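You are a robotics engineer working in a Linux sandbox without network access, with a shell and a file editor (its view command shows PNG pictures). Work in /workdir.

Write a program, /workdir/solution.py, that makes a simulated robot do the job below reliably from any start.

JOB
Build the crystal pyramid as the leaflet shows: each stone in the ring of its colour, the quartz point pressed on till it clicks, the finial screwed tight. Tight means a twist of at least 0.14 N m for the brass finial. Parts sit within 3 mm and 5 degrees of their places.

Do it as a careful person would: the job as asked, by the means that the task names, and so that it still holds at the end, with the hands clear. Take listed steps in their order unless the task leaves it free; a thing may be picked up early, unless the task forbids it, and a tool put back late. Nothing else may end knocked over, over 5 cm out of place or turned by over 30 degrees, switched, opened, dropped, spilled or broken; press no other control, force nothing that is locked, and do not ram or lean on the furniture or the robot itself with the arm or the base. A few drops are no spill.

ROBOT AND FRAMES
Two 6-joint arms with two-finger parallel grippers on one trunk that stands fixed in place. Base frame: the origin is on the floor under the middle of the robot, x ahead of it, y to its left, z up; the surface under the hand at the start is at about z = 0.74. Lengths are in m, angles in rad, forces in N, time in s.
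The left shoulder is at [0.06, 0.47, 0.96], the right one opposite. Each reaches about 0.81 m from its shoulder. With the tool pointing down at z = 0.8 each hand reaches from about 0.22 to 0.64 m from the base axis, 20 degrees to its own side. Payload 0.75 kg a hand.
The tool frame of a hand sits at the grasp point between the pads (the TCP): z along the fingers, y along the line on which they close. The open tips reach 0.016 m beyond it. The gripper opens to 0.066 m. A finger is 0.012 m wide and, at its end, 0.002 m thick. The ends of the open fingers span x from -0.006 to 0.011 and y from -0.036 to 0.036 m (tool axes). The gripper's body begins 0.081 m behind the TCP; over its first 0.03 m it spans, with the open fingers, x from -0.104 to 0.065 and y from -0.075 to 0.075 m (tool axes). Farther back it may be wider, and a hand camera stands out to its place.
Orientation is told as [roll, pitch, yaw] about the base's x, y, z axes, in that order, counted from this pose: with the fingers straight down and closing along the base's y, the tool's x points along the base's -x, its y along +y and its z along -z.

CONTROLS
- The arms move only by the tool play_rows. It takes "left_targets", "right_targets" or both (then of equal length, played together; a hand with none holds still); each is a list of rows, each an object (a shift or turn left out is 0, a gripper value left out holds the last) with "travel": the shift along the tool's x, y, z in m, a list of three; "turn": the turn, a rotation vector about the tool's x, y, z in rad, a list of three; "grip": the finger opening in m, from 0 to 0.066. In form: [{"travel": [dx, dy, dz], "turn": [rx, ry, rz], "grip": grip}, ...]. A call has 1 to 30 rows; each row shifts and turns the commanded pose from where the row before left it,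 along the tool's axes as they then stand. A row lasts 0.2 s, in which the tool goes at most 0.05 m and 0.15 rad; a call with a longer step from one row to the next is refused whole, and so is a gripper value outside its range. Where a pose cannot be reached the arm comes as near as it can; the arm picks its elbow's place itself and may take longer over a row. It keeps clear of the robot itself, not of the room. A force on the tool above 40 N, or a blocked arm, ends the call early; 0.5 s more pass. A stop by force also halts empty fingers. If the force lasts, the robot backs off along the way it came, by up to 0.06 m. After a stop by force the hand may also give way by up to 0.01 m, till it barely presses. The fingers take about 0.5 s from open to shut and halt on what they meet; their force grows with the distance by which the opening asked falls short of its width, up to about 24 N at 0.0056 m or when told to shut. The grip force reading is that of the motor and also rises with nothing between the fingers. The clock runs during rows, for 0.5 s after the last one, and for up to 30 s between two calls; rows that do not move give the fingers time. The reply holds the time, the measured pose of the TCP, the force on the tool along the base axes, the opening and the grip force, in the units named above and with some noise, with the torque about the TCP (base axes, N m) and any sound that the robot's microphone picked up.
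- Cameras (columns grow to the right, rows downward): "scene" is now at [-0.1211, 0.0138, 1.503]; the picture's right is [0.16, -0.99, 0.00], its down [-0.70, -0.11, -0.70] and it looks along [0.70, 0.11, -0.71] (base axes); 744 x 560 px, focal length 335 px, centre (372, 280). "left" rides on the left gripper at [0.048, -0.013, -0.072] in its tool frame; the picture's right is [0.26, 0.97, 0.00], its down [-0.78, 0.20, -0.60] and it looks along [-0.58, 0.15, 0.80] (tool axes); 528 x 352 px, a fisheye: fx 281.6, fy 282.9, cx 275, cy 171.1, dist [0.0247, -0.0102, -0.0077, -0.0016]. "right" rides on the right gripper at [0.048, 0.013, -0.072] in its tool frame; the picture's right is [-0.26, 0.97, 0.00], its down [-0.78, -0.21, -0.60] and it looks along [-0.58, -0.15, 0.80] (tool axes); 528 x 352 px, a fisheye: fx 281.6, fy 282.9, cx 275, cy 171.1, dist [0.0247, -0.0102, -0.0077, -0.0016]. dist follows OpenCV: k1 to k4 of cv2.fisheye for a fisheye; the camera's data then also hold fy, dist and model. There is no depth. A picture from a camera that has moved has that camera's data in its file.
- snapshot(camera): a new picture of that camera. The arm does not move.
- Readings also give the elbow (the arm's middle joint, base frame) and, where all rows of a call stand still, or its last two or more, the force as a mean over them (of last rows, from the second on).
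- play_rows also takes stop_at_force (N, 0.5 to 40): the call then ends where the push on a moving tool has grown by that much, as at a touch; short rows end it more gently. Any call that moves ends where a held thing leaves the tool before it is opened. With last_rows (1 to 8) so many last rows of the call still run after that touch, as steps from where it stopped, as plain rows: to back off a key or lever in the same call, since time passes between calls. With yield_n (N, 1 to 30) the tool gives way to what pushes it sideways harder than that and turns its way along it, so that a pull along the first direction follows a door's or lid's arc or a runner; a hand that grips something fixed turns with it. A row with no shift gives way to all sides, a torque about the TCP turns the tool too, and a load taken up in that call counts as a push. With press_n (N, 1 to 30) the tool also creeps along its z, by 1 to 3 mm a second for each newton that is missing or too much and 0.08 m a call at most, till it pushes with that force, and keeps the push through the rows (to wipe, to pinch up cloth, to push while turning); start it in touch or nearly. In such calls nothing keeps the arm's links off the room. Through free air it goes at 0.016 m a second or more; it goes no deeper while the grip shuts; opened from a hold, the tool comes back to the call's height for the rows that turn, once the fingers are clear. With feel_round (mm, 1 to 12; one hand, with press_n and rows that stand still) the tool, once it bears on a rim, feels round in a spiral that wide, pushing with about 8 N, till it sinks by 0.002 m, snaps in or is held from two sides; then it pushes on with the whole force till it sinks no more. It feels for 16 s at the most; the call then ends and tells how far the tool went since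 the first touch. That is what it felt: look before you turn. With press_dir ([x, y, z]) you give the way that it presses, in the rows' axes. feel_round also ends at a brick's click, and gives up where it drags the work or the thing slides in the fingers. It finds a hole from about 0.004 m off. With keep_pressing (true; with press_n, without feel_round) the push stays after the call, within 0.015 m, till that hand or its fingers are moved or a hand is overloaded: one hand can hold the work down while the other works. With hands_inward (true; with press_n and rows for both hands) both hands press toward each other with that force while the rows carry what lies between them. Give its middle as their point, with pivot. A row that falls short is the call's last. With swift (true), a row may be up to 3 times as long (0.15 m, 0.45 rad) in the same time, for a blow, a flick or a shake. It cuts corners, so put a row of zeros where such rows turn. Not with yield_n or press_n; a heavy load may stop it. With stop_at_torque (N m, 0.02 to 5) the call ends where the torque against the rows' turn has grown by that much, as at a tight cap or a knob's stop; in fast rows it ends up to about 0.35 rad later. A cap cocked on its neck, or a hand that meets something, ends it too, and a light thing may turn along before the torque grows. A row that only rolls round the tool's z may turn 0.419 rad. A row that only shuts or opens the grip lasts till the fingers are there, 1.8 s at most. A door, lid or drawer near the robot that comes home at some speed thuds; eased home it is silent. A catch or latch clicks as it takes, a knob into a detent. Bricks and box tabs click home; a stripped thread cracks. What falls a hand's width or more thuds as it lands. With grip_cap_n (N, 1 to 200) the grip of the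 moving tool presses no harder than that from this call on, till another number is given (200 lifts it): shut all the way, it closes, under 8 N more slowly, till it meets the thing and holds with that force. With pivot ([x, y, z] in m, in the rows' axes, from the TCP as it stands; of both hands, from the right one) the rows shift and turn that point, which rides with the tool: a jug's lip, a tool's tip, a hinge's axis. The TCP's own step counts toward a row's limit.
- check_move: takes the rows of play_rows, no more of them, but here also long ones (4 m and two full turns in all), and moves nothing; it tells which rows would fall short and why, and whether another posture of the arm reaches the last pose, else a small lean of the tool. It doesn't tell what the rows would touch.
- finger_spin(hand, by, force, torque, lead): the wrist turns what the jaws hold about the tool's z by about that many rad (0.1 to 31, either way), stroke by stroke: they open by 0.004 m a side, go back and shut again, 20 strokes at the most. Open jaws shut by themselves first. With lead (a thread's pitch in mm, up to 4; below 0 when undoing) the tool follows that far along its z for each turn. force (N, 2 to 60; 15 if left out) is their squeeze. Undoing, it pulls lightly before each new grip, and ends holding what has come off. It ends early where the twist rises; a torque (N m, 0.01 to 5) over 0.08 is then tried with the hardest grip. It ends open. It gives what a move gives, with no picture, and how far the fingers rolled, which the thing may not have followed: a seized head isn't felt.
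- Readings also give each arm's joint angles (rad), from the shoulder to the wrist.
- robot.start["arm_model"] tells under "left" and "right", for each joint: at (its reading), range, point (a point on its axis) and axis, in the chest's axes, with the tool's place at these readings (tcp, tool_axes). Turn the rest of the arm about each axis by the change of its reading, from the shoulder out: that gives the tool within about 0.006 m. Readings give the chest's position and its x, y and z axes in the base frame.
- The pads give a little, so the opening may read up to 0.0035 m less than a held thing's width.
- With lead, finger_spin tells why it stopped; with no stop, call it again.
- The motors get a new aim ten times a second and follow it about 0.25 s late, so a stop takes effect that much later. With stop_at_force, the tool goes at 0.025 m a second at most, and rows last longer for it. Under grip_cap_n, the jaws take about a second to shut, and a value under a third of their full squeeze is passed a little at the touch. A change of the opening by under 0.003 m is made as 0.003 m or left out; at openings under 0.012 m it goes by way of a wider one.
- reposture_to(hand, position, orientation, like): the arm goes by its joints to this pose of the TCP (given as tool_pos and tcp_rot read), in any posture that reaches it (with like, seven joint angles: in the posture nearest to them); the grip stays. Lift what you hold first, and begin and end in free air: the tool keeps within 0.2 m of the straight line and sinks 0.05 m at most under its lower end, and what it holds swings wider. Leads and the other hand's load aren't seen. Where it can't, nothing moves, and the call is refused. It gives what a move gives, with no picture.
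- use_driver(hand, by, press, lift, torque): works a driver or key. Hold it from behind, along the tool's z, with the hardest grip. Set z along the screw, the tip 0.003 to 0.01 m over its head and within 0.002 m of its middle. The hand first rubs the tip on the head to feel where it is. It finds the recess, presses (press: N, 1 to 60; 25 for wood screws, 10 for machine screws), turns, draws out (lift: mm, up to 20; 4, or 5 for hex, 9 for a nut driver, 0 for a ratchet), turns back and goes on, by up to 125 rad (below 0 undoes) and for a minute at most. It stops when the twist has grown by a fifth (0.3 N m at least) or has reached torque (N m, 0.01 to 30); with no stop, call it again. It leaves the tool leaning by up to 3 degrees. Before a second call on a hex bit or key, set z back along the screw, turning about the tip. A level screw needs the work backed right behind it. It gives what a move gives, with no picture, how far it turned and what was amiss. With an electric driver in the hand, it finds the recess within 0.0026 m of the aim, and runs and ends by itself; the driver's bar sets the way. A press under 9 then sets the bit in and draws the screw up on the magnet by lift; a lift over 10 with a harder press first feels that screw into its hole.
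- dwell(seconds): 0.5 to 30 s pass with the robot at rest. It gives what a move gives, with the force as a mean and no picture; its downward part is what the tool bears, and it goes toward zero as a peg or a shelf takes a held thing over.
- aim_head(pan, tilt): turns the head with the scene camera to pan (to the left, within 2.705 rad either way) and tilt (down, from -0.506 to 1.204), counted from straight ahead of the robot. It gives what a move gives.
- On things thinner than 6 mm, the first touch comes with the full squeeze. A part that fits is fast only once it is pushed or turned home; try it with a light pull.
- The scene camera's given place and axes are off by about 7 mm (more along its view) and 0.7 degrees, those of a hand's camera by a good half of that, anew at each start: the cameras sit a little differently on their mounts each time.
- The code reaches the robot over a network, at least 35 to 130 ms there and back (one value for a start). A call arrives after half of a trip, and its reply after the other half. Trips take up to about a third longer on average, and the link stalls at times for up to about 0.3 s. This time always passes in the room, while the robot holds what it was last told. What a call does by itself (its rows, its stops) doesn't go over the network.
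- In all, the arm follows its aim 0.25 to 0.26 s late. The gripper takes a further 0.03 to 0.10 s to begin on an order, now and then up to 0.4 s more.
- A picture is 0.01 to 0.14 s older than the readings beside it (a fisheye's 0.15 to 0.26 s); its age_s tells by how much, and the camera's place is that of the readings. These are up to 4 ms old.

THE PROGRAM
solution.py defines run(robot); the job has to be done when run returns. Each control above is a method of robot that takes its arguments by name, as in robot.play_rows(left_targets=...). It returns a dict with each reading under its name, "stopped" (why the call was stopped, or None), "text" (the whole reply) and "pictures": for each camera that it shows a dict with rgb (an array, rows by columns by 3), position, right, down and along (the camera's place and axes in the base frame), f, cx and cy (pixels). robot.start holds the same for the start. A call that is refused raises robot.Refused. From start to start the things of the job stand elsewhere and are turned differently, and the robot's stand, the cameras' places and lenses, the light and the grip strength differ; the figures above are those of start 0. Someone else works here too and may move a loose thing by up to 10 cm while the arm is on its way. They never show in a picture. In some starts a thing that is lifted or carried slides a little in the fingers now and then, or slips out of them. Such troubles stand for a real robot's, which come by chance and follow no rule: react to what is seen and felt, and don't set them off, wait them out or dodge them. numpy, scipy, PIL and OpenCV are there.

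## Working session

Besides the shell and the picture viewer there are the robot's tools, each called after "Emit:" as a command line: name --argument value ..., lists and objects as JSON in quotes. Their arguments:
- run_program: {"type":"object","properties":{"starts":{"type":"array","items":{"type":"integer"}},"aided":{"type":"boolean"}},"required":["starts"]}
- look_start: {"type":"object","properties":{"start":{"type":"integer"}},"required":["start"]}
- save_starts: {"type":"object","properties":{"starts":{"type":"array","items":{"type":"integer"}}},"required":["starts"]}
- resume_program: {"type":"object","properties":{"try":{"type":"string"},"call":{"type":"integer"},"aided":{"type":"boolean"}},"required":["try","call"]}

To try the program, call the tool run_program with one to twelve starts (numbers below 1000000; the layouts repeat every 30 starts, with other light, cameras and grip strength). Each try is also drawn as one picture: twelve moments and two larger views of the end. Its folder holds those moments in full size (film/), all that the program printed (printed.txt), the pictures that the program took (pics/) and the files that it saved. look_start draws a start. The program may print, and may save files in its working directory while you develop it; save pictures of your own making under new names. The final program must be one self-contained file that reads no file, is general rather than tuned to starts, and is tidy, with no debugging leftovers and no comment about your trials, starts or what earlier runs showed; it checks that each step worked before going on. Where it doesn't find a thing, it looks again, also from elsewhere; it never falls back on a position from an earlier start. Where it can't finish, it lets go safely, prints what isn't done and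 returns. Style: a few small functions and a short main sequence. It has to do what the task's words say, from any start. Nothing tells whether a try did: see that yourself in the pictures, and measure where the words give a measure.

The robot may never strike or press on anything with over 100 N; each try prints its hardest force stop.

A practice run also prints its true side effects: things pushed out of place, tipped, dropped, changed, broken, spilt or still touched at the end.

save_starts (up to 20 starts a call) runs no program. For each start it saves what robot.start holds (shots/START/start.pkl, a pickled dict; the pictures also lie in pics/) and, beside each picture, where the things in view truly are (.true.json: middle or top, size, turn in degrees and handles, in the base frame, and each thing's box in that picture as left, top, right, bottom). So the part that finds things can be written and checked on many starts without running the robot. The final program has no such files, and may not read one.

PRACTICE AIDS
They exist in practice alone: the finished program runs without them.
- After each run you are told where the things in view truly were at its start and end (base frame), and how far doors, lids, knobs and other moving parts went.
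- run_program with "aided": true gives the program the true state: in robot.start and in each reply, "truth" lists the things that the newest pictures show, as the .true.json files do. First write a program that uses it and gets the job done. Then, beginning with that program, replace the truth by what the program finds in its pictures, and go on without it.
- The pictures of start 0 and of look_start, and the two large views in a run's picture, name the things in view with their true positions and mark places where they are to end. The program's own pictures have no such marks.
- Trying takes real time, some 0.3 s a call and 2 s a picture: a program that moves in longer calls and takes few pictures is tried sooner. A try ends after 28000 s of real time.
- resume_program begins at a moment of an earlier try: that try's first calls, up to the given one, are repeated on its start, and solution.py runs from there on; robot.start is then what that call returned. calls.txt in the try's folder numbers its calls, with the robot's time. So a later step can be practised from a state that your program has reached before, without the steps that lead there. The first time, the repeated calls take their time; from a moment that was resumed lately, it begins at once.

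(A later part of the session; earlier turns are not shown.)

```bash
cd /workdir; cat src/j_moves.py
```

```text
# ---------------------------------------------------------------------------------------------- getting about and looking

def travel(bench, arm, goal, opening=None):
    """Goes up, across and down to a pose, as low as the things on the way allow."""
    space = Space(arm, bench.obstacles(arm.load), max(opening or 0, arm.opening))
    tree, lowest = KDTree(space.points), carry(arm.hold, arm.load.shape.skin[::3]) if arm.load else PAD[None, :3, 3]

    def free(joints):
        pose = arm.pose_at(joints)
        points = carry(pose, lowest)
        return min(space.gaps(pose).min(), tree.query(points)[0].min(), points[:, 2].min() - TABLE, arm.room(joints) + 0.018) > 0.022

    for level in np.arange(0.78, 1.14, 0.015):
        up, over = (raised(pose, max(level - pose[2, 3], 0)) for pose in (arm.pose, goal))
        if all(map(free, arm.arc(*(arm.joints_for(arm.within_reach(pose)) for pose in (up, over))))):
            break
    else:
        raise Trouble('there is no free way')
    if level > arm.pose[2, 3]:
        arm.plumb(up)
    arm.sweep(arm.within_reach(over), opening)
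    if level > goal[2, 3]:
        arm.plumb(raised(goal, max(arm.pose[2, 3] - goal[2, 3] - 0.004, 0)), 0.004)
        arm.plumb(goal)


def park(bench, arm):
    if norm(arm.pose[:3, 3] - arm.rest_pose()[:3, 3]) > 0.04:
        travel(bench, arm, arm.rest_pose())


def look_from(bench, arm, pose):
    park(bench, bench.other(arm))
    travel(bench, arm, pose, OPEN)
    return arm.picture()


def clear_views(bench, arm, target, heights):
    space = Space(arm, bench.obstacles(), OPEN)
    return [view for view in views_of(arm, target, heights) if space.gaps(view).min() > 0.025]


def look_around(bench):
    """Pictures of the whole table from both hands and from the head."""
    pictures = []
    for arm in bench.arms:
        for x, y in ((0.3, 0.36), (0.6, 0.38), (0.58, 0.1), (0.3, 0.1)):
            pictures += [look_from(bench, arm, view) for view in clear_views(bench, arm, np.array([x, y * arm.side, TABLE]), (1.0,))[:1]]
        park(bench, arm)
    return pictures + [bench.head_picture()]


def look_at(bench, thing, count):
    """Close pictures of a thing from several sides."""
    target = thing.skin.mean(0)
    for arm, height in itertools.product(bench.arms[::1 if target[1] > -0.05 else -1], (0.08, 0.12, 0.17, 0.22)):
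        views = clear_views(bench, arm, target, (target[2] + height + (0.08 if thing.shape.blocks else 0),))
        if len(views) >= 3 * count:
            return [look_from(bench, arm, view) for view in most_unlike(arm, views[:8 * count], count)]
    return []


def lookout(bench, arm, part, pose):
    """The lowest pose behind a grasp at which the open hand is clear of the part and of all else."""
    space, back = Space(arm, bench.obstacles(), OPEN), pose[:3, 2] * (0.6, 0.6, 1) / pose[2, 2]
    rise = part.skin[:, 2].max() + 0.025 - (pose @ PAD)[2, 3]
    while rise < 0.25 and min(space.gaps(frame(rise * back) @ pose).min(), arm.room(arm.joints_for(frame(rise * back) @ pose))) < 0.015:
        rise += 0.01
    return arm.within_reach(frame(rise * back) @ pose)


# ---------------------------------------------------------------------------------------------- taking and placing

def pick(bench, arm, part, grasp):
    """Looks at a part from close by, and takes hold of it."""
    planned = part.pose @ grasp
    part.shunned.append(planned)
    bench.spot(part, [look_from(bench, arm, lookout(bench, arm, part, planned))])
    goal, part.last_rest = part.pose @ grasp, part.pose
    if norm(screw(inv(planned) @ goal) * (1, 1, 1, 0.06, 0.06, 0.06)) > 0.012:
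        raise Trouble(f'the {part.name} has moved')
    arm.glide(raised(goal, arm.pose[2, 3] - goal[2, 3]), part.width + SPARE_TO_TAKE)
    arm.plumb(raised(goal, part.skin[:, 2].max() + 0.012 - (goal @ PAD)[2, 3]), 0.006)
    for gap in (0.005, 0, 0):
        if arm.pose[2, 3] - goal[2, 3] > gap + 0.001 and arm.touch(raised(goal, gap), 12 if gap else 8):
            break
    if arm.pose[2, 3] - goal[2, 3] > 0.005:
        raise Trouble(f'the fingers do not get down to the {part.name}')
    arm.grip(0)
    if not -0.0055 < arm.opening - part.width < 0.003:
        arm.grip(max(arm.opening, part.width) + SPARE_TO_LEAVE)
        raise Trouble(f'the {part.name} is not in the fingers')
    off = screw(inv(arm.pose @ PAD) @ goal @ PAD) * (1, 0, 1, 0, 1, 0)
    arm.load, arm.heard = part, ''
    arm.hold = arm.first_hold = PAD @ frame(off[:3], off[3:]) @ inv(grasp @ PAD)


def lift(bench, plan, part):
    pick(bench, plan.arm, part, plan.grasp)
    plan.arm.plumb(raised(plan.arm.pose, 0.02), 0.004)


def check_load(bench, arm, picture):
    """Sees how the held part sits in the fingers: as it was taken, or shifted and turned between them."""
    part, pads = arm.load, inv(arm.first_hold) @ PAD
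    own = picture.mount is arm.mount
    others, snug = bench.things(part) + ([] if own else [arm]), [0.001, 0.0003, 0.0015, 0.006, 0.04, 0.01] if own else [0.003] * 3 + [0.06] * 3
    pose, quality, _ = fit([picture], part.shape, arm.pose @ arm.first_hold, snug, others, (12, 8, 6, 4, 3, 2, 2), pads)
    slid, better, _ = fit([picture], part.shape, part.pose, np.hypot(snug, [0.004, 0, 0.008, 0, 0.25, 0]), others, (26, 18, 12, 8, 6, 4, 3, 2, 2), pads)
    if better > max(quality + 0.08, 0.45):
        pose, quality, arm.first_hold = slid, better, inv(arm.pose) @ slid
    if quality > 0.4:
        part.pose, arm.hold = pose, inv(arm.pose) @ pose


def let_go(bench, arm):
    """Opens the fingers and withdraws to where the camera sees the part."""
    part, arm.load = arm.load, None
    arm.grip(arm.opening + 0.0014 + SPARE_TO_LEAVE)
    view = lookout(bench, arm, part, arm.pose)
    arm.plumb(raised(arm.pose, view[2, 3] - arm.pose[2, 3]), 0.01)
    arm.glide(view, OPEN)


def set_down(bench, arm, goal):
    """Rests the held part on the table."""
    part = arm.load
    travel(bench, arm, raised(goal, 0.025) @ inv(arm.hold))
    check_load(bench, arm, arm.picture())
    arm.plumb(raised(goal, 0.008) @ inv(arm.hold), 0.005)
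    arm.touch(raised(goal, -0.004) @ inv(arm.hold), 6)
    part.pose = part.last_rest = frame((part.pose - goal)[:3, 3] * (1, 1, 0)) @ goal
    let_go(bench, arm)
    bench.spot(part, [arm.picture()])


def clear_way(planner, plan, route):
    parts, reserved = planner.in_the_way(plan, route)
    for part in parts:
        ferry(planner.bench, part, reserved)


def ferry(bench, part, reserved=()):
    """Moves a part to a handier place on the table; unless it is making way itself, others make way for it."""
    planner = Planner(bench, part, np.inf if reserved else TOLL, reserved)
    plan = planner.ferrying()
    if plan is NO_PLAN:
        raise Trouble(f'the {part.name} cannot be reached')
    if not reserved:
        clear_way(planner, plan, [plan.goal])
    lift(bench, plan, part)
    set_down(bench, plan.arm, plan.goal)


def put_aside(bench, arm):
    """Frees a hand of what it holds."""
    if arm.load is bench.plinth:
        let_go(bench, arm)
    elif arm.load:
        park(bench, bench.other(arm))
        plan = Planner(bench, arm.load).resting({arm: [(0, inv(arm.hold), inv(arm.hold))]})
        set_down(bench, arm, arm.load.last_rest if plan is NO_PLAN else plan.goal)


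def post_watcher(bench, arm):
    """Brings the other hand's camera to where it sees the plinth and this hand's load, and gives that arm."""
    watcher, holder = bench.other(arm), KDTree(carry(arm.pose, HAND.skin)[:, :2])
    for view in clear_views(bench, watcher, carry(bench.plinth.pose, np.array([0, 0, 0.05])), (0.92, 0.96)):
        if holder.query(carry(view, HAND.skin)[:, :2])[0].min() > 0.07:
            travel(bench, watcher, view, OPEN)
            return watcher
    raise Trouble('there is no place to watch from')


def aim(bench, arm, watcher, place):
    """Looks at the held part and its mate, and gives the tool pose at which the part is home."""
    part, picture = arm.load, watcher.picture()
    goal = bench.spot_plinth(picture) @ place
    check_load(bench, arm, picture)
    if part.shape is FINIAL:
        roof = bench.parts[-2]
        seen, quality, _ = fit([picture], PYRAMID, roof.pose, [0.0015, 0.0015, 0.0005, 0.004, 0.004, 0.03], bench.things(roof))
        goal = frame(carry(seen, inv(roof.pose)[:3] @ goal[:, 3]) - goal[:3, 3]) @ goal if quality > 0.5 else goal
    home = goal @ inv(arm.hold)
    if norm(goal[:2, 3] - part.pose[:2, 3]) > 0.025 or arm.slack(home) < 0.03:
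        raise Trouble(f'the place of the {part.name} is out of reach')
    if Space(arm, bench.obstacles(part), part.width).gaps(home).min() < 0:
        raise Trouble(f'the {part.name} sits askew in the fingers')
    return home


def still_to_go(bench, arm, watcher, home):
    """How far the highest lagging point of the held part is above its place."""
    part, seated = arm.load, carry(home @ arm.hold, arm.load.shape.skin)
    if watcher is not arm:
        check_load(bench, arm, watcher.picture())
    return (part.skin - seated)[:, 2].max()


def insert(bench, arm, goal):
    """Puts the held part into or onto its mate, feeling for the hole if need be. Gives the arm that watches it."""
    part, place, enough = arm.load, inv(bench.plinth.pose) @ goal, min(arm.load.depth / 2, 0.007)
    part.shunned.append(goal @ inv(arm.hold))
    travel(bench, arm, raised(goal, part.depth + 0.024) @ inv(arm.hold))
    watcher = post_watcher(bench, arm) if part.shape is TIE else arm
    for _ in range(4):
        for gap in (0.013, 0.006):
            home = aim(bench, arm, watcher, place)
            arm.plumb(raised(home, part.depth + gap), 0.004)
        if not arm.touch(raised(home, part.depth + 0.002)):
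            arm.touch(raised(home, -0.005))
        if part.shape is FINIAL:
            return watcher
        if watcher is arm and still_to_go(bench, arm, watcher, home) > enough:
            arm.press(8, feel_round=4)
        if still_to_go(bench, arm, watcher, home) < enough:
            return watcher
        arm.plumb(raised(home, part.depth + 0.024), 0.005)
    raise Trouble(f'the {part.name} does not go home')


def click_home(arm):
    for force in (26, 30, 30):
        if 'snap' not in arm.heard:
            arm.press(force, 20)
    if 'snap' not in arm.heard:
        raise Trouble('the quartz point does not click')


def screw_tight(bench, arm):
    part, arm.load = arm.load, None
    for _ in range(2):
        arm.note(bench.robot.finger_spin(hand=arm.name, by=31, force=20, torque=0.2, lead=1.0))
        arm.picture()
    arm.load, arm.adrift, arm.sent = part, True, arm.joints
```

```bash
cd /workdir; cat src/k_job.py; cat src/c_kit.py
```

```text
# ---------------------------------------------------------------------------------------------- the job

def calibrate(bench, arms, count):
    """Shows the plinth to each hand's camera from several sides, and works out the arms' errors. Gives the pictures."""
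    taken = []
    for arm in arms:
        views = most_unlike(arm, clear_views(bench, arm, carry(bench.plinth.pose, CENTRE * MM), (0.915, 0.98)), count)
        pictures = [look_from(bench, arm, view) for view in views]
        if arm.mat is None:
            arm.mount = arm.lens = find_mount(arm, pictures)
            arm.mat = mat_colour(pictures)
            for picture in pictures:
                picture.mount = arm.mount
                picture.classify(arm.mat)
        taken += [(arm, picture) for picture in pictures]
    bench.plinth_poses.append(bench.plinth.pose)
    unused = list(taken)
    for _ in range(3):
        for arm, picture in list(unused):
            picture.pose = arm.pose_at(picture.joints) @ arm.lens
            pose, quality, information = find_plinth(picture, bench.plinth.pose, bench.things(bench.plinth))
            if quality > 0.65:
                bench.sightings.append((arm, picture.joints, len(bench.plinth_poses) - 1, inv(picture.pose) @ pose, information))
                unused.remove((arm, picture))
        bench.put(bench.plinth, solve_offsets(bench.arms, bench.sightings, bench.plinth_poses)[-1])
    for arm, picture in taken:
        picture.pose = arm.pose_at(picture.joints) @ arm.lens
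    return [picture for _, picture in taken]


def get_bearings(bench):
    """Calibrates the arms and the head on the plinth, and finds everything on the table."""
    plinth, rack = bench.plinth, bench.rack
    for arm in bench.arms:
        arm.reposture(arm.joints_for(arm.rest_pose()))
    bench.robot.aim_head(pan=0.05, tilt=0.9)
    head = bench.head_picture()
    rough = bench.search(plinth, [head], plinth.stances)[0][1]
    bench.put(plinth, rough)
    bench.map_table([head])
    pictures = calibrate(bench, bench.arms[::-1], 7)
    bench.head_error = plinth.pose @ inv(fit([head], PLINTH, rough, [0.01] * 5 + [0.02], radii=(3, 2, 2))[0]) @ bench.head_error
    pictures += look_around(bench)
    rack.pose = upright(bench.search(rack, pictures, rack.stances, shape=FULL_RACK)[0][1])
    for part, slot in zip([part for part in bench.parts if part.shape in RACKED], RACK_SLOTS):
        part.pose = rack.pose @ frame(np.array(slot) * MM)
    for part in sorted(bench.parts, key=lambda part: (part.order > 4, part.shape in (DISC, QUARTZ))):
        if part.pose is None:
            evidence, pose = bench.search(part, pictures, part.stances)[0]
            part.pose = upright(pose) if evidence > 0.15 else None
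    bench.map_table(pictures)


def look_for(bench, part, pictures):
    """Searches everywhere for a part that has gone, standing or lying, and looks closely at the likeliest places."""
    if part.fast and all(earlier.fitted for earlier in bench.parts[:bench.parts.index(part)]) and bench.in_seat(part, pictures[-3:]):
        part.fitted, part.pose = True, bench.plinth.pose @ part.seat
        return
    stances = part.stances + part.lying(np.linspace(0, 2 * np.pi, 48, endpoint=False))
    guesses = bench.search(part, pictures, stances) + bench.search(part, pictures, stances, level=0.026)
    guesses += [bench.weigh(part, pictures, part.last_rest)] if part.last_rest is not None else []
    for _, guess in best_first(guesses)[:4]:
        part.pose = guess
        close, middle = look_at(bench, part, 2) or pictures, carry(guess, np.array([0, 0, part.height / 2]))
        starts = [guess] if guess[2, 2] > 0.7 else [guess, yawed(np.pi, middle) @ frame(-middle) @ guess]
        evidence, pose = best_first(bench.weigh(part, close, start, loose=True) for start in starts)[0]
        if evidence > 0.35:
            part.pose = upright(pose) if pose[2, 2] > 0.98 and abs(pose[2, 3] - TABLE) < 0.003 else pose
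            return
    part.pose = None


def take_stock(bench):
    """Looks the table over, and finds again whatever is no longer where it was."""
    pictures = look_around(bench) + look_at(bench, bench.plinth, 3)
    bench.spot(bench.plinth, pictures)
    loose = [part for part in bench.parts if not part.fitted]
    for part in loose:
        if part.pose is not None:
            evidence, pose = bench.weigh(part, pictures, part.pose)
            part.last_rest, part.pose = part.pose, part.pose if evidence > 0.25 and norm(pose[:3, 3] - part.pose[:3, 3]) < 0.008 else None
    for part in loose:
        if part.pose is None:
            look_for(bench, part, pictures)


def draw_plinth_near(bench):
    """Clears a way and slides the plinth to where the left arm reaches all over it."""
    arm, plinth = bench.arms[0], bench.plinth
    planner = Planner(bench, plinth, TOLL)
    plan = planner.sliding(arm) if norm(plinth.pose[:2, 3] - bench.berth) > 0.03 else NO_PLAN
    if plan.arm and norm(plan.goal[-1][:2, 3] - plinth.pose[:2, 3]) > 0.02:
        route = plan.goal
        clear_way(planner, plan, route[3:])
        pick(bench, arm, plinth, plan.grasp)
        arm.steer([step for before, after in zip(route, route[1:]) for step in between(before @ inv(arm.hold), after @ inv(arm.hold), 0.008)])
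        bench.put(plinth, plinth.pose)
        let_go(bench, arm)
        calibrate(bench, [arm], 6)
    bench.berth = plinth.pose[:2, 3]


def fit_part(bench, part):
    """Brings a part within reach, seats it, makes it fast and checks that it sits."""
    if part.fitted:
        return
    if part.pose is None:
        raise Trouble(f'the {part.name} is not to be seen')
    draw_plinth_near(bench)
    ideal = Planner(bench, part).seating(ideal=True)
    for patience in (4.5, 6, 8, 50):
        plan = Planner(bench, part).seating()
        if plan.cost < ideal.cost + patience:
            break
        ferry(bench, part)
    else:
        raise Trouble(f'the {part.name} cannot be brought to its place')
    lift(bench, plan, part)
    watcher = insert(bench, plan.arm, plan.goal)
    if part.shape is QUARTZ:
        click_home(plan.arm)
    if part.shape is FINIAL:
        screw_tight(bench, plan.arm)
    part.fast = True
    let_go(bench, plan.arm)
    picture, part.pose = watcher.picture(), None
    bench.spot_plinth(picture)
    if not bench.in_seat(part, [picture]):
        raise Trouble(f'the {part.name} does not seem to sit in its place')
    part.fitted, part.pose = True, bench.plinth.pose @ part.seat
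    if watcher is not plan.arm:
        park(bench, watcher)


def persist(bench, step, *details):
    """Does a step; after a trouble it frees the hands, takes stock and tries again."""
    for attempt in range(6):
        try:
            if attempt and bench.rack.pose is not None:
                for arm in bench.arms:
                    put_aside(bench, arm)
                take_stock(bench)
            return step(bench, *details)
        except (Trouble, bench.robot.Refused) as trouble:
            print(f'Trouble: {trouble}.')
    raise Trouble('too many tries have failed')


def inspect(bench):
    """Looks at the finished pyramid from several sides, and gives the parts that do not show in their places."""
    pictures = look_at(bench, bench.plinth, 3)
    bench.spot(bench.plinth, pictures)
    return [part for part in bench.parts[1:] if not bench.in_seat(part, pictures)]


def run(robot):
    bench = Bench(robot)
    try:
        persist(bench, get_bearings)
        for part in bench.parts:
            persist(bench, fit_part, part)
        amiss = persist(bench, inspect)
    except Trouble:
        amiss = [part for part in bench.parts if not part.fitted]
    for step, arm in itertools.product((put_aside, park), bench.arms):
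        with contextlib.suppress(Trouble, robot.Refused):
            step(bench, arm)
    print('Not done: ' + ', '.join(part.name for part in amiss) + '.' if amiss else 'The pyramid is built.')
# ---------------------------------------------------------------------------------------------- the kit

STONES = ('blue', 'pink', 'purple', 'green')
POCKETS, INNER, CORNERS = fourfold(60, 0, 26), fourfold(40, 40, 26), fourfold(72, 72, 26)
CENTRE = np.array([0, 0, 26.0])
HOLE_DEPTH, POCKET_DEPTH = 16, 9.5
RACK_SLOTS = [(0, 0, 6)] + [(0, 40 * k + 40, 6) for k in range(4)] + [(-44, 40 * k + 20, 6) for k in range(4)]


def post(length):
    return [(0, 6), (length, 6), (length, 3.5), (length + 8, 3.5), (length + 13, 1.5)]


def square_frame(places, bar_height, bar_radius, more=()):
    """Four eyes joined by bars."""
    eyes = [solid for place in places for solid in lathe('copper', [(0, 7.6), (12, 7.6)], place)]
    ends = [np.array([x, y, bar_height]) for x, y, _ in places]
    bars = [('copper', a + 7 * unit(b - a), b - 7 * unit(b - a), bar_radius, bar_radius) for a, b in zip(ends, np.roll(ends, 1, 0))]
    return Shape(eyes + bars + list(more), [circle(np.array([x, y, 12]), 4.9, 14) for x, y, _ in places])


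def tube(colour, height, radius):
    return Shape(lathe(colour, [(0, radius), (height, radius)]), [circle(np.array([0, 0, height]), 6.6, 16)])


PLINTH = Shape(
    marks=[polygon(fourfold(92, 92, 26))] + [circle(place, 6.55, 16) for place in [CENTRE, *INNER, *CORNERS]]
    + [circle(place, radius) for place in POCKETS for radius in (11.2, 15.2)],
    spots=[('walnut', place) for x, y in ((84, 84), (84, 55), (84, -55), (84, 20), (84, -20), (32, 0)) for place in fourfold(x, y, 26)]
    + [(colour, place + 13.2 * out) for colour, place in zip(STONES, POCKETS) for out in ring(1, 6)],
    slab=(-92, 92, -92, 92, 26))
RACK = Shape(marks=[polygon([(-62, -24, 18), (22, -24, 18), (22, 190, 18), (-62, 190, 18)])], slab=(-62, 22, -24, 190, 18))
FULL_RACK = Shape([solid for slot, top in zip(RACK_SLOTS, [66] + [106] * 4 + [56] * 4)
                   for solid in lathe('brass' if top == 66 else 'copper', [(18, 6), (top, 6)], slot)],
                  [RACK.marks / MM], slab=(-62, 22, -24, 190, 18))
SPINDLE = Shape(lathe('brass', [(0, 6), (60, 6)]))
DISC, COIL = tube('black', 10, 24.9), tube('copper', 24, 9.4)
QUARTZ = Shape(lathe('brass', [(0, 9.5), (12, 9.5)]) + lathe('white', [(12, 9), (33.4, 9), (46.3, 0.3)]))
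TALL_POST, SHORT_POST = Shape(lathe('copper', post(100))), Shape(lathe('copper', post(50)))
RACKED = (SPINDLE, TALL_POST, SHORT_POST)
STONE = {colour: Shape(lathe(colour, [(0, 8.6), (6, 9.8)] + dome(21.4, 9.8))) for colour in STONES}
TIE = square_frame(CORNERS, 6, 2.7)
PYRAMID = square_frame(INNER, 8, 2, [('copper', a, b, 3, 3) for a, b in zip(fourfold(34, 34, 8), fourfold(5, 5, 58))]
                       + lathe('copper', [(53, 9), (65, 9)]) + lathe('brass', [(65, 2.9), (76, 2.9)]))
FINIAL = Shape(lathe('brass', [(0, 7.9), (3, 10.8), (7, 13.1), (11, 13.8), (15, 13.7), (19, 12.5), (23, 9.8), (27.5, 0.5)]))

PAD = frame((0.0018, 0, 0.012))
TILTS = np.radians([-90, -45, -30, -20, -10, 0, 10, 20, 30, 40, 52, 90])
PLAIN_AIMS = [pointing(0, tilt) for tilt in TILTS]
PEG_AIMS = PLAIN_AIMS + [raised(aim, 0.017) for aim in PLAIN_AIMS[2:-1]]
RIM_AIMS = [pointing(azimuth, tilt) for azimuth in (0, np.pi) for tilt in TILTS[1:-1]]
# The tie frame only stays level when it is gripped across a corner, with one finger wedged between two bars.
CORNER_AIMS = [frame(turn=(-lean, lean, 0)) @ pointing(azimuth, tilt)
               for azimuth in (-np.pi / 4, 3 * np.pi / 4) for lean in (0.07, 0.13) for tilt in (0, -0.2, 0.2)]


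class Part:
    """A thing of the job: how it can be gripped, where on the plinth it belongs, and where it is.

    In millimetres: pinch is the point between the pads, width what they grip, seat the place on the plinth,
    and depth the way from where the part meets its mate to its seat. It looks the same after 1 / order of a turn.
    """

    def __init__(self, name, shape, pinch=(0, 0, 0), width=0, seat=(0, 0, 0), depth=0, order=24, aims=PLAIN_AIMS):
        self.name, self.shape, self.order = name, shape, order
        self.pinch, self.width, self.seat, self.depth = np.array(pinch) * MM, width * MM, frame(np.array(seat) * MM), depth * MM
        self.grips = [frame(self.pinch) @ aim @ inv(PAD) for aim in aims]
        self.stances = turns(1) if order > 4 else turns(48) if shape.blocks else turns(24, np.pi / 2)
        self.height = shape.skin[:, 2].max()
        self.pose, self.last_rest, self.shunned = None, None, []
        self.fitted, self.fast = False, shape not in (QUARTZ, FINIAL)

    @property
    def skin(self):
        return carry(self.pose, self.shape.skin)

    def lying(self, azimuths):
        """The stances of a round part on its side, with its foot towards each azimuth."""
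        on_side = pitched(-np.pi / 2, (self.height / 2, 0, self.shape.solids[:, 6:].max()))
        return [yawed(azimuth) @ on_side for azimuth in azimuths if self.order > 4 and self.shape is not DISC]


def kit():
    """The parts in the leaflet's order."""
    foot, sunk = 26 - HOLE_DEPTH, np.array([0, 0, HOLE_DEPTH])
    return [Part('spindle', SPINDLE, (0, 0, 30), 12, CENTRE - sunk, HOLE_DEPTH, aims=PEG_AIMS),
            Part('disc', DISC, (0, 0, 7), 50, CENTRE, foot + 34),
            Part('coil', COIL, (0, 0, 13), 18.8, (0, 0, 36), foot + 24),
            Part('quartz point', QUARTZ, (0, 0, 18), 19, (0, 0, 60), foot),
            *(Part('tall post', TALL_POST, (0, 0, 36), 12, hole - sunk, HOLE_DEPTH, aims=PEG_AIMS) for hole in INNER),
            *(Part(colour + ' stone', STONE[colour], (0, 0, 20), 19.6, pocket - (0, 0, POCKET_DEPTH), POCKET_DEPTH)
              for colour, pocket in zip(STONES, POCKETS)),
            *(Part('short post', SHORT_POST, (0, 0, 32), 12, hole - sunk, HOLE_DEPTH) for hole in CORNERS),
            Part('tie frame', TIE, (71, 71, 5.5), 18.8, (0, 0, foot + 50), 13, order=4, aims=CORNER_AIMS),
            Part('pyramid frame', PYRAMID, (0, 0, 61), 18, (0, 0, foot + 100), 13, order=4),
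            Part('finial', FINIAL, (-1.8, 0, 13), 27.4, (0, 0, foot + 165), 11)]
```

```bash
cd /workdir; cat src/a_poses.py src/b_shapes.py
```

```text
"""Builds the crystal pyramid.

Lengths are in metres unless a table says millimetres; poses are 4x4 matrices in the base frame.
"""
import collections
import contextlib
import copy
import itertools

import cv2
import numpy as np
from numpy.linalg import inv, norm
from scipy.linalg import block_diag
from scipy.optimize import least_squares
from scipy.spatial import KDTree
from scipy.spatial.transform import Rotation

TABLE = 0.74
MM = 0.001
DOWN = np.diag([-1.0, 1, -1, 1])


class Trouble(Exception):
    """A step did not work."""


# ---------------------------------------------------------------------------------------------- poses

def frame(place=(0, 0, 0), turn=(0, 0, 0)):
    pose = np.eye(4)
    pose[:3, :3] = cv2.Rodrigues(np.array(turn, float))[0]
    pose[:3, 3] = place
    return pose


def yawed(angle, place=(0, 0, 0)):
    return frame(place, (0, 0, angle))


def pitched(angle, place=(0, 0, 0)):
    return frame(place, (0, angle, 0))


def pointing(azimuth, tilt, place=(0, 0, 0)):
    """A tool pose whose camera faces the azimuth, with the fingers tilted from straight down towards it."""
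    return yawed(azimuth, place) @ pitched(-tilt) @ DOWN


def raised(pose, height):
    return frame((0, 0, height)) @ pose


def screw(pose):
    """The shift and the rotation vector of a pose, as six numbers."""
    return np.r_[pose[:3, 3], Rotation.from_matrix(pose[:3, :3]).as_rotvec()]


def between(start, end, step):
    """Poses along the straight way from start to end, a step or less apart."""
    change = screw(inv(start) @ end)
    count = int(max(norm(change[:3]), 0.15 * norm(change[3:])) / step) + 1
    return [start @ frame(change[:3] * k / count, change[3:] * k / count) for k in range(1, count + 1)]


def carry(pose, points):
    return points @ pose[:3, :3].T + pose[:3, 3]


def unit(vectors):
    return vectors / np.maximum(norm(vectors, axis=-1, keepdims=True), 1e-12)


def heading(vector):
    return np.arctan2(vector[1], vector[0])


def turns(count, span=2 * np.pi):
    return [yawed(span * k / count) for k in range(count)]


def ring(radius, count):
    angles = (np.arange(count) + 0.5) * 2 * np.pi / count
    return radius * np.c_[np.cos(angles), np.sin(angles), np.zeros(count)]


def fourfold(x, y, z=0.0):
    return [carry(turn, np.array([x, y, z])) for turn in turns(4)]


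# ---------------------------------------------------------------------------------------------- shapes

class Shape:
    """A rigid thing, given in millimetres: cone frusta, and edges and colours on its flat faces."""

    def __init__(self, solids=(), marks=(), spots=(), slab=None):
        self.colours = [solid[0] for solid in solids]
        self.solids = np.array([np.r_[a, b, ra, rb] for _, a, b, ra, rb in solids]).reshape(-1, 8) * MM
        self.marks = np.concatenate([np.zeros((0, 6)), *marks]) * MM
        self.rims = np.concatenate([np.zeros((0, 6)), *map(rim_edges, self.solids)])
        self.skin = np.concatenate([np.zeros((0, 3)), *map(skin_points, self.solids)])
        self.spots = [(colour, np.array(place) * MM) for colour, place in spots]
        self.blocks = [] if slab is None else [box_planes(*slab[:4], 0, slab[4]) * (1, 1, 1, MM)]
        if slab is not None:
            self.skin = np.r_[self.skin, block_points(*np.array(slab) * MM)]
        if not spots:
            self.spots = [(colour, place) for colour, solid in zip(self.colours, self.solids) for place in core_points(solid)]

    def hides(self, eye, rays, margin):
        return meets_solids(self.solids, eye, rays, margin) | meets_blocks(self.blocks, eye, rays)


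def lathe(colour, profile, at=(0, 0)):
    """Frusta through a list of (height, radius)."""
    return [(colour, (*at[:2], z0), (*at[:2], z1), r0, r1) for (z0, r0), (z1, r1) in zip(profile, profile[1:]) if z1 > z0]


def dome(height, radius, start=0.0):
    return [(height + radius * np.sin(a), radius * np.cos(a)) for a in np.arange(start, np.pi / 2 + 0.01, np.pi / 12)]


def circle(centre, radius, count=20):
    """Edge samples: rows of place and direction."""
    around = ring(1.0, count)
    return np.c_[centre + radius * around, np.cross((0, 0, 1), around)]


def polygon(corners, count=24):
    steps = np.linspace(0.04, 0.96, count)[:, None]
    return np.concatenate([np.c_[a + steps * (b - a), np.tile(unit(b - a), (count, 1))]
                           for a, b in zip(np.array(corners, float), np.roll(corners, -1, 0))])


def axes_of(solid):
    axis = unit(solid[3:6] - solid[:3])
    across = unit(np.cross(axis, (0, 1, 0) if abs(axis[2]) > 0.9 else (0, 0, 1)))
    return np.array([across, np.cross(axis, across), axis])


def rim_edges(solid):
    axes = axes_of(solid)
    rims = [(end, circle(0, radius, int(radius / 0.0003) + 1)) for end, radius in ((solid[:3], solid[6]), (solid[3:6], solid[7]))]
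    return np.concatenate([np.c_[end + rim[:, :3] @ axes, rim[:, 3:] @ axes] for end, rim in rims])


def sections(solid, spacing):
    count = int(norm(solid[3:6] - solid[:3]) / spacing) + 1
    for share in (np.arange(count) + 0.5) / count:
        yield solid[:3] + share * (solid[3:6] - solid[:3]), solid[6] + share * (solid[7] - solid[6])


def skin_points(solid):
    return np.concatenate([middle + ring(radius, 5 + int(radius / 0.0015)) @ axes_of(solid) for middle, radius in sections(solid, 0.005)])


def core_points(solid):
    return np.concatenate([middle + ring(0.7 * radius, int(radius / 0.002)) @ axes_of(solid) if radius > 0.007 else middle[None]
                           for middle, radius in sections(solid, 0.012)])


def slab_points(x0, x1, y0, y1, top, spacing=0.007):
    xs, ys = np.meshgrid(*[np.linspace(a, b, int((b - a) / spacing) + 2) for a, b in ((x0, x1), (y0, y1))])
    return np.c_[xs.ravel(), ys.ravel(), np.full(xs.size, top)]


def block_points(x0, x1, y0, y1, top):
    lid = slab_points(x0, x1, y0, y1, top)
    rim = lid[np.isin(lid[:, 0], (x0, x1)) | np.isin(lid[:, 1], (y0, y1))]
    return np.concatenate([lid] + [rim * (1, 1, share) for share in (0.1, 0.4, 0.7)])


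def meets_solids(solids, eye, rays, margin=0.0):
    """Tells which of the stretches from eye to eye + ray pass through a frustum."""
    span = solids[:, 3:6] - solids[:, :3]
    length, axis, start = norm(span, axis=1), unit(span), eye - solids[:, :3]
    slope = (solids[:, 7] - solids[:, 6]) / length
    height, rise = (start * axis).sum(1), rays @ axis.T + 1e-12
    radius = solids[:, 6] + slope * height + margin
    a = (rays * rays).sum(1)[:, None] - rise ** 2 * (1 + slope ** 2)
    b = rays @ start.T - rise * (height + slope * radius)
    c = (start * start).sum(1) - height ** 2 - radius ** 2
    ends = (-margin - height) / rise, (length + margin - height) / rise
    first, last = np.maximum(np.minimum(*ends), 0), np.minimum(np.maximum(*ends), 1)
    nearest = np.clip(-b / (a + 1e-15), first, last)
    inside = np.min([(a * t + 2 * b) * t + c for t in (first, last, nearest)], 0) < 0
    return (inside & (first < last)).any(1)


def side_edges(solid, eye):
    """The two lines along which a frustum's outline runs, seen from the eye."""
    axes, span = axes_of(solid), solid[3:6] - solid[:3]
    x, y, z = axes @ (eye - solid[:3])
    touch = (solid[6] + (solid[7] - solid[6]) / norm(span) * z) / max(np.hypot(x, y), 1e-9)
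    if abs(touch) >= 1:
        return np.zeros((0, 6))
    angles = np.arctan2(y, x) + np.array([1, -1]) * np.arccos(touch)
    out = np.c_[np.cos(angles), np.sin(angles)] @ axes[:2]
    return np.concatenate([np.c_[middle + radius * out, unit(span + (solid[7] - solid[6]) * out)]
                           for middle, radius in sections(solid, 0.002)])


def box_planes(x0, x1, y0, y1, z0, z1):
    """A box as rows of outward normal and offset, in millimetres."""
    return np.c_[np.r_[-np.eye(3), np.eye(3)], [-x0, -y0, -z0, x1, y1, z1]]


def box_edges(box):
    """Points along the edges of a box that is given in millimetres."""
    points = np.array(list(itertools.product(*(np.linspace(*box[k:k + 2], 7) for k in (0, 2, 4)))))
    return points[((points == box[::2]) | (points == box[1::2])).sum(1) >= 2] * MM


HAND_BOXES = [(-21, 21, -76, 76, -112, -81), (-32, 36, -40, 40, -260, -94), (20, 50, -17, 17, -92, -81), (-106, -20, -30, 30, -150, -100)]
FINGER_BOXES = [(-8, 12, -22, 22, -5, 17), (-20, 28, -40, 40, -81, -25)]
CAMERA_BOX = (-8, 8, -8, 8, -18, -3)
MOUNTS = {1: frame((0.0483, -0.0128, -0.0724), (-0.544, -0.4186, 1.2642)),
          -1: frame((0.0483, 0.0128, -0.0724), (-0.4487, -0.5822, 1.759))}
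HAND_EDGES = np.concatenate([*map(box_edges, HAND_BOXES), *(carry(mount, box_edges(CAMERA_BOX))[::3] for mount in MOUNTS.values())])


def hand_blocks(opening, side=1):
    """The left (1) or right (-1) hand as convex blocks in the tool frame; the first four are the fingers."""
    blocks = []
    for finger in (1, -1):
        inner = (0, -1, -0.1, -1.3)
        wedge = [inner, (-1, 0, 0.365, 7.4), (1, 0, 0.39, 11.6), (0, 1, 0.47, 10.4), *box_planes(-25, 30, -1, 26, -81, 17)]
        knuckle = [inner, (1, 0, 0.9, 0), *box_planes(-20, 30.5, 0, 26, -81, -24)]
        for planes in (np.array(wedge, float), np.array(knuckle, float)):
            planes[:, 3] += planes[:, 1] * opening / 2 / MM
            blocks.append(planes * (1, finger, 1, 1))
    camera = box_planes(*CAMERA_BOX)[:, :3] @ MOUNTS[side][:3, :3].T
    blocks += [*(box_planes(*box) for box in HAND_BOXES), np.c_[camera, box_planes(*CAMERA_BOX)[:, 3] + camera @ MOUNTS[side][:3, 3] / MM]]
    return [planes * (1, 1, 1, MM) / norm(planes[:, :3], axis=1, keepdims=True) for planes in blocks]


def meets_blocks(blocks, eye, rays, margin=0.0):
    """Tells which of the stretches from eye to eye + ray pass through a convex block."""
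    met = np.zeros(len(rays), bool)
    for planes in blocks:
        rate = rays @ planes[:, :3].T + 1e-12
        crossing = (planes[:, 3] + margin - planes[:, :3] @ eye) / rate
        met |= np.where(rate < 0, crossing, 0).max(1).clip(0) < np.where(rate > 0, crossing, 1).min(1).clip(None, 1)
    return met


def gaps_to_blocks(blocks, points):
    return np.min([(points @ planes[:, :3].T - planes[:, 3]).max(1) for planes in blocks], 0)


HAND = Shape()
HAND.blocks, HAND.skin = hand_blocks(0.02), np.concatenate([HAND_EDGES, *map(box_edges, FINGER_BOXES)])
```

```bash
cd /workdir; cat src/d_vision.py src/e_survey.py
```

```text
# ---------------------------------------------------------------------------------------------- pictures

# Colour classes against the mat: mean and spread of log(red / blue), log(red * blue / green ** 2) and log(brightness).
PALETTE = [
    ('mat', 0.00, 0.00, -0.03, 0.04, 0.025, 0.14), ('mat', 0.05, 0.00, -0.45, 0.07, 0.035, 0.25),
    ('wood', 0.34, -0.03, 0.15, 0.05, 0.03, 0.10), ('wood', 0.49, -0.03, -0.15, 0.09, 0.035, 0.18),
    ('walnut', 0.44, 0.15, -0.52, 0.10, 0.04, 0.14), ('walnut', 0.40, 0.12, -1.10, 0.15, 0.06, 0.35),
    ('black', 0.00, 0.10, -1.40, 0.16, 0.08, 0.45),
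    ('white', -0.02, 0.12, 0.05, 0.06, 0.03, 0.25), ('white', -0.12, 0.15, -0.60, 0.07, 0.035, 0.22),
    ('copper', 0.50, 0.12, -0.10, 0.16, 0.05, 0.20), ('copper', 0.76, 0.16, -0.41, 0.11, 0.04, 0.20),
    ('copper', 1.00, 0.11, -0.62, 0.16, 0.06, 0.25),
    ('brass', 0.64, -0.29, 0.00, 0.18, 0.10, 0.22), ('brass', 1.12, -0.53, -0.42, 0.18, 0.08, 0.22),
    ('blue', -0.88, 0.39, -1.08, 0.18, 0.06, 0.32), ('blue', -0.59, 0.48, -0.62, 0.16, 0.07, 0.18),
    ('pink', 0.25, 0.56, -0.10, 0.07, 0.09, 0.28), ('purple', -0.22, 0.98, -0.60, 0.09, 0.14, 0.30),
    ('green', -0.13, -0.58, -0.40, 0.10, 0.12, 0.15), ('green', -0.27, -0.88, -0.92, 0.09, 0.12, 0.28),
]
# From afar, thin copper and the wound disc blend into other browns.
BLENDS = {'copper': ('copper', 'walnut'), 'black': ('black', 'copper', 'walnut')}
CLASSES = list(dict.fromkeys(row[0] for row in PALETTE))


def sample(image, pixels):
    flat = pixels.reshape(-1, 2).astype('f4')
    padded = np.resize(flat, (len(flat) // 512 + 1, 512, 2))
    values = cv2.remap(image, padded, None, cv2.INTER_LINEAR, borderMode=cv2.BORDER_REPLICATE)
    return values.reshape(-1, *image.shape[2:])[:len(flat)].reshape(*pixels.shape[:-1], *image.shape[2:])


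class Picture:
    """A picture with its lens and its camera's pose; a hand's picture also knows where the fingers are."""

    def __init__(self, data, pose, mount=None, opening=0.0):
        self.rgb, self.pose, self.mount = data['rgb'], pose, mount
        self.focal = np.array([data['f'], data.get('fy', data['f'])])
        self.centre = np.array([data['cx'], data['cy']])
        self.fisheye = np.r_[np.array(data['dist'])[::-1], 1] if mount is not None else None
        self.circle = 1.02 * data['f'] if mount is not None else np.inf
        self.fingers = hand_blocks(opening)[:4] if mount is not None else []
        self.light = cv2.GaussianBlur((self.rgb.astype('f4') / 128) ** 2.2, (0, 0), 0.7)
        self.likeness = None

    def project(self, points):
        local = carry(inv(self.pose), points)
        if self.fisheye is None:
            return self.centre + self.focal * local[..., :2] / np.maximum(local[..., 2:], 0.01)
        angle = np.minimum(np.arctan2(norm(local[..., :2], axis=-1), local[..., 2]), 1.35)[..., None]
        return self.centre + self.focal * unit(local[..., :2]) * angle * np.polyval(self.fisheye, angle ** 2)

    def shows(self, points, others=(), margin=0.001):
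        """Tells which points lie in the picture, clear of the fingers and of other things."""
        pixels, eye = self.project(points), self.pose[:3, 3]
        seen = (pixels > 4).all(1) & (pixels < np.array(self.rgb.shape[1::-1]) - 5).all(1) & (norm(pixels - self.centre, axis=1) < self.circle)
        if self.fingers:
            to_tool = self.mount @ inv(self.pose)
            seen[seen] = ~meets_blocks(self.fingers, self.mount[:3, 3], (points[seen] - eye) @ to_tool[:3, :3].T, margin)
        rays = points - eye - 0.002 * unit(points - eye)
        for thing in others:
            seen[seen] = ~thing.shape.hides(carry(inv(thing.pose), eye), rays[seen] @ thing.pose[:3, :3], margin)
        return seen

    def clear_pixels(self):
        """The pixels that lie inside the lens's circle and clear of the fingers, as ones."""
        height, width = self.rgb.shape[:2]
        if self.fisheye is None:
            return np.ones((height, width), 'f4')
        spots = (np.mgrid[1.5:width:4, 1.5:height:4].T.reshape(-1, 2) - self.centre) / self.focal
        angles = np.linspace(0, 1.35, 50)
        angle = np.interp(norm(spots, axis=1), angles * np.polyval(self.fisheye, angles ** 2), angles)[:, None]
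        clear = self.shows(carry(self.pose, 0.2 * np.c_[unit(spots) * np.sin(angle), np.cos(angle)]), margin=0.002)
        return cv2.resize(clear.reshape(-1, len(np.arange(1.5, width, 4))).astype('f4'), (width, height))

    def like(self, names):
        return self.likeness[..., [CLASSES.index(name) for name in names]].sum(2, dtype='f4') / 255

    def classify(self, mat):
        """Works out, for each pixel, how likely each colour class is."""
        logs = np.log((cv2.GaussianBlur(self.rgb.astype('f4'), (0, 0), 0.6) + 6) / (mat + 6)).astype('f4')
        traits = logs @ np.array([[1, 1, 0.5], [0, -2, 0.5], [-1, 1, 0]], 'f4')
        odds = np.zeros((*logs.shape[:2], len(CLASSES)), 'f4')
        for name, *numbers in PALETTE:
            mean, spread = np.array(numbers, 'f4').reshape(2, 3)
            odds[..., CLASSES.index(name)] += (1 + (((traits - mean) / spread) ** 2).sum(2) / 8) ** -5.5 / spread.prod() ** 0.5
        self.likeness = (255 * odds / (odds.sum(2, keepdims=True) + 1e-3)).astype('u1')


def mat_colour(pictures):
    """The colour of the cutting mat, the least red of the large surfaces in front of the robot."""
    points = slab_points(0.33, 0.55, -0.3, 0.4, TABLE)
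    colours = np.concatenate([sample(picture.rgb, picture.project(points[picture.shows(points)])) for picture in pictures]) + 6.0
    colours = colours[colours[:, 1] > 0.6 * np.median(colours[:, 1])]
    redness = np.log(colours[:, 0] / colours[:, 1])
    return np.median(colours[np.abs(redness - np.percentile(redness, 15)) < 0.035], 0) - 6


def outline(picture, shape, pose, others):
    """The visible edge samples of a thing: places, pixels, picture normals, and whether they bound its silhouette."""
    eye = carry(inv(pose), picture.pose[:3, 3])
    edges = np.concatenate([shape.rims, *(side_edges(solid, eye) for solid in shape.solids)])
    step = unit(np.cross(edges[:, :3] - eye, edges[:, 3:]))
    hit = [meets_solids(shape.solids, eye, 3 * (edges[:, :3] + sign * 1e-4 * step - eye)) for sign in (1, -1)]
    edges[hit[0], 3:] *= -1
    marks = shape.marks[~meets_solids(shape.solids, eye, 0.99 * (shape.marks[:, :3] - eye))]
    edges = np.r_[edges[hit[0] != hit[1]], marks]
    bounds = np.arange(len(edges)) < len(edges) - len(marks)
    points = carry(pose, edges[:, :3])
    seen = picture.shows(points, others)
    points, pixels = points[seen], picture.project(points[seen])
    along = unit(picture.project(points + 1e-4 * unit(edges[seen, 3:]) @ pose[:3, :3].T) - pixels)
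    return points, pixels, np.c_[-along[:, 1], along[:, 0]], bounds[seen]


def find_edges(picture, pixels, normals, radius, favour=1.0):
    """Looks along each normal for the best step in colour; gives its distance in pixels and its contrast."""
    steps = np.arange(-radius - 1, radius + 1.01, 0.5)
    line = sample(picture.light, pixels[:, None] + normals[:, None] * steps[:, None])
    slope = norm(line[:, 2:] - line[:, :-2], axis=2)
    contrast = slope / (norm(line[:, 1:-1], axis=2) + 0.15)
    steps, rows = steps[1:-1], np.arange(len(pixels))
    peak = np.pad((slope[:, 1:-1] >= slope[:, 2:]) & (slope[:, 1:-1] >= slope[:, :-2]), ((0, 0), (1, 1)))
    merit = peak * np.minimum(contrast, 0.3) * favour * np.exp(-0.5 * (steps / radius) ** 2)
    best = merit.argmax(1).clip(1, len(steps) - 2)
    a, b, c = (slope[rows, best + k] for k in (-1, 0, 1))
    return steps[best] + 0.25 * (a - c) / np.minimum(a - 2 * b + c, -1e-9), (peak * contrast)[rows, best]


def colour_steps(picture, shape, pixels, normals, bounds, radius):
    """Along each normal, how much each place looks like the step from the thing's colours to others."""
    own = picture.like(set(shape.colours))
    steps = np.arange(-radius - 2.5, radius + 2.51, 0.5)
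    line = sample(own, pixels[:, None] + normals[:, None] * steps[:, None])
    return np.where(bounds[:, None], 0.2 + line[:, :-8] * (1 - line[:, 8:]), 1)


def edge_equations(picture, shape, pose, others, radius):
    """For each edge sample: how it moves with the pose and with a blur of the outline, its miss, and its contrast."""
    points, pixels, normals, bounds = outline(picture, shape, pose, others)
    favour = colour_steps(picture, shape, pixels, normals, bounds, radius) if shape.colours else 1.0
    shift = np.stack([((picture.project(points + 1e-6 * axis) - pixels) * normals).sum(1) / 1e-6 for axis in pose[:3, :3].T], 1)
    return np.column_stack([shift, np.cross(carry(inv(pose), points), shift), bounds, *find_edges(picture, pixels, normals, radius, favour)])


def fit(pictures, shape, prior, spread, others=(), radii=(6, 4, 3, 2, 2), about=np.eye(4)):
    """Lays a thing's edges on those in the pictures, letting it shift and turn by some spread about a frame of its own.

    Gives the pose, the share of its edges that were found, and the information matrix of the pictures.
    """
    back = about[:3, :3].T
    scaled = np.block([[back, back @ np.cross(about[:3, 3], np.eye(3))], [0 * back, back]]) / np.array(spread)[:, None]
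    pose, stiffness = prior, block_diag(scaled.T @ scaled, 4)
    for radius in radii:
        rows = np.concatenate([edge_equations(picture, shape, pose, others, radius) for picture in pictures])
        slopes, misses, clear = rows[:, :7], rows[:, 7], rows[:, 8] > 0.06
        change, rough, strayed = np.zeros(7), 0.00015 * norm(slopes[:, :3], axis=1), np.r_[screw(inv(prior) @ pose), 0]
        noise = np.hypot(0.25 * radius, rough)
        for scale in (4, 2, 1, 1, 1):
            weights = clear / (1 + ((misses - slopes @ change) / (scale * noise)) ** 2) ** 2 / (2 * noise) ** 2
            information = slopes.T @ (slopes * weights[:, None])
            change = np.linalg.solve(information + stiffness, slopes.T @ (weights * misses) - stiffness @ strayed)
        pose = pose @ frame(change[:3], change[3:6])
    found = clear & (np.abs(misses - slopes @ change) < np.hypot(0.9, 3 * rough))
    return pose, found.sum() / (len(found) + 8), information[:6, :6]


def colour_match(pictures, shape, pose, others=()):
    """How much the pictures show a thing's own colours where it should be."""
    total, count = 0.0, 0.5
    for picture, colour in itertools.product(pictures, sorted({colour for colour, _ in shape.spots})):
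        spots, eye = np.array([place for own, place in shape.spots if own == colour]), carry(inv(pose), picture.pose[:3, 3])
        points = carry(pose, spots[~meets_solids(shape.solids[np.array(shape.colours, str) != colour], eye, spots - eye)])
        likeness = sample(picture.like(BLENDS.get(colour, (colour,))), picture.project(points[picture.shows(points, others)]))
        total, count = total + likeness.sum(), count + len(likeness)
    return total / count


class Survey:
    """The colours that several pictures show over a patch of the table, layer by layer."""
    CELL = 0.002

    def __init__(self, pictures, low, high, known=()):
        counts = np.ceil((np.array(high) - low) / self.CELL / 4).astype(int)
        self.grid = low + self.CELL * np.indices(4 * counts).transpose(1, 2, 0)
        self.coarse = self.grid[::4, ::4] + 1.5 * self.CELL
        self.views, self.layers = [(picture, self.cover(picture, known)) for picture in pictures], {}

    @staticmethod
    def cover(picture, known):
        """The pixels of a picture that neither the fingers nor a known thing hide."""
        free = picture.clear_pixels()
        if len(known):
            sizes = 0.005 * picture.focal[0] / norm(known - picture.pose[:3, 3], axis=1)
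            for (u, v), size in zip(picture.project(known).round().astype(int).tolist(), np.ceil(sizes).astype(int).tolist()):
                cv2.circle(free, (u, v), size, 0, -1)
        return free

    def layer(self, level, names):
        """At one height, the mean likeness to some colour classes, and where anything was seen."""
        if (level, names) not in self.layers:
            points = np.dstack([self.coarse, np.full(self.coarse.shape[:2], TABLE + 0.005 * level)])
            total = np.zeros(self.grid.shape, 'f4')
            for picture, free in self.views:
                where = np.dstack([picture.project(points), 1 / norm(points - picture.pose[:3, 3], axis=2)]).astype('f4')
                u, v, nearness = cv2.split(cv2.resize(where, None, fx=4, fy=4))
                total += cv2.remap(np.dstack([picture.like(names) * free, free]), u, v, cv2.INTER_LINEAR) * nearness[..., None]
            self.layers[level, names] = total / (total[..., 1:] + 1)
        return self.layers[level, names]

    def gather(self, probes, doubt):
        """For each cell, the mean likeness at probes (classes, place) set about it; unseen ones count against it by the doubt."""
        sums = np.zeros(self.grid.shape, 'f4')
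        for names, place in probes:
            shifts = [round(x / self.CELL) for x in place[:2]]
            target = tuple(slice(max(-k, 0), max(n - max(k, 0), 0)) for k, n in zip(shifts, sums.shape))
            source = tuple(slice(max(k, 0), max(n + min(k, 0), 0)) for k, n in zip(shifts, sums.shape))
            sums[target] += self.layer(round(place[2] / 0.005), names)[source]
        return sums[..., 0] / (sums[..., 1] + doubt * (len(probes) - sums[..., 1]))

    def search(self, shape, stances, count=1, level=0.0):
        """The likeliest places of a thing in one of the stances, on the table or on a level above it, as pairs of score and pose."""
        best, choice = np.zeros(self.grid.shape[:2], 'f4'), np.zeros(self.grid.shape[:2], int)
        blends, ground = ({}, ('mat', 'wood', 'walnut')) if level else (BLENDS, ('mat', 'wood'))
        stances = [raised(stance, level) for stance in stances]
        for number, stance in enumerate(stances):
            own = self.gather([(blends.get(colour, (colour,)), carry(stance, place)) for colour, place in shape.spots], 0.8)
            around = self.gather([(ground, place) for place in halo(carry(stance, shape.skin), level)], 0.3)
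            score = cv2.GaussianBlur(own * (0.1 + around), (0, 0), 1)
            choice[score > best] = number
            best = np.maximum(best, score)
        for _ in range(count):
            cell = np.unravel_index(best.argmax(), best.shape)
            yield best[cell], frame((*self.grid[cell], TABLE)) @ stances[choice[cell]]
            best[norm(self.grid - self.grid[cell], axis=2) < 0.025] = 0


def halo(points, level):
    """Places on a level just clear of the footprint of some points."""
    (x0, y0), (x1, y1) = points[:, :2].min(0) - 0.012, points[:, :2].max(0) + 0.012
    places = slab_points(x0, x1, y0, y1, level)
    gaps = KDTree(points[:, :2]).query(places[:, :2])[0]
    places = places[(gaps > 0.006) & (gaps < 0.014)]
    return places[np.random.RandomState(0).permutation(len(places))[:28]]
```

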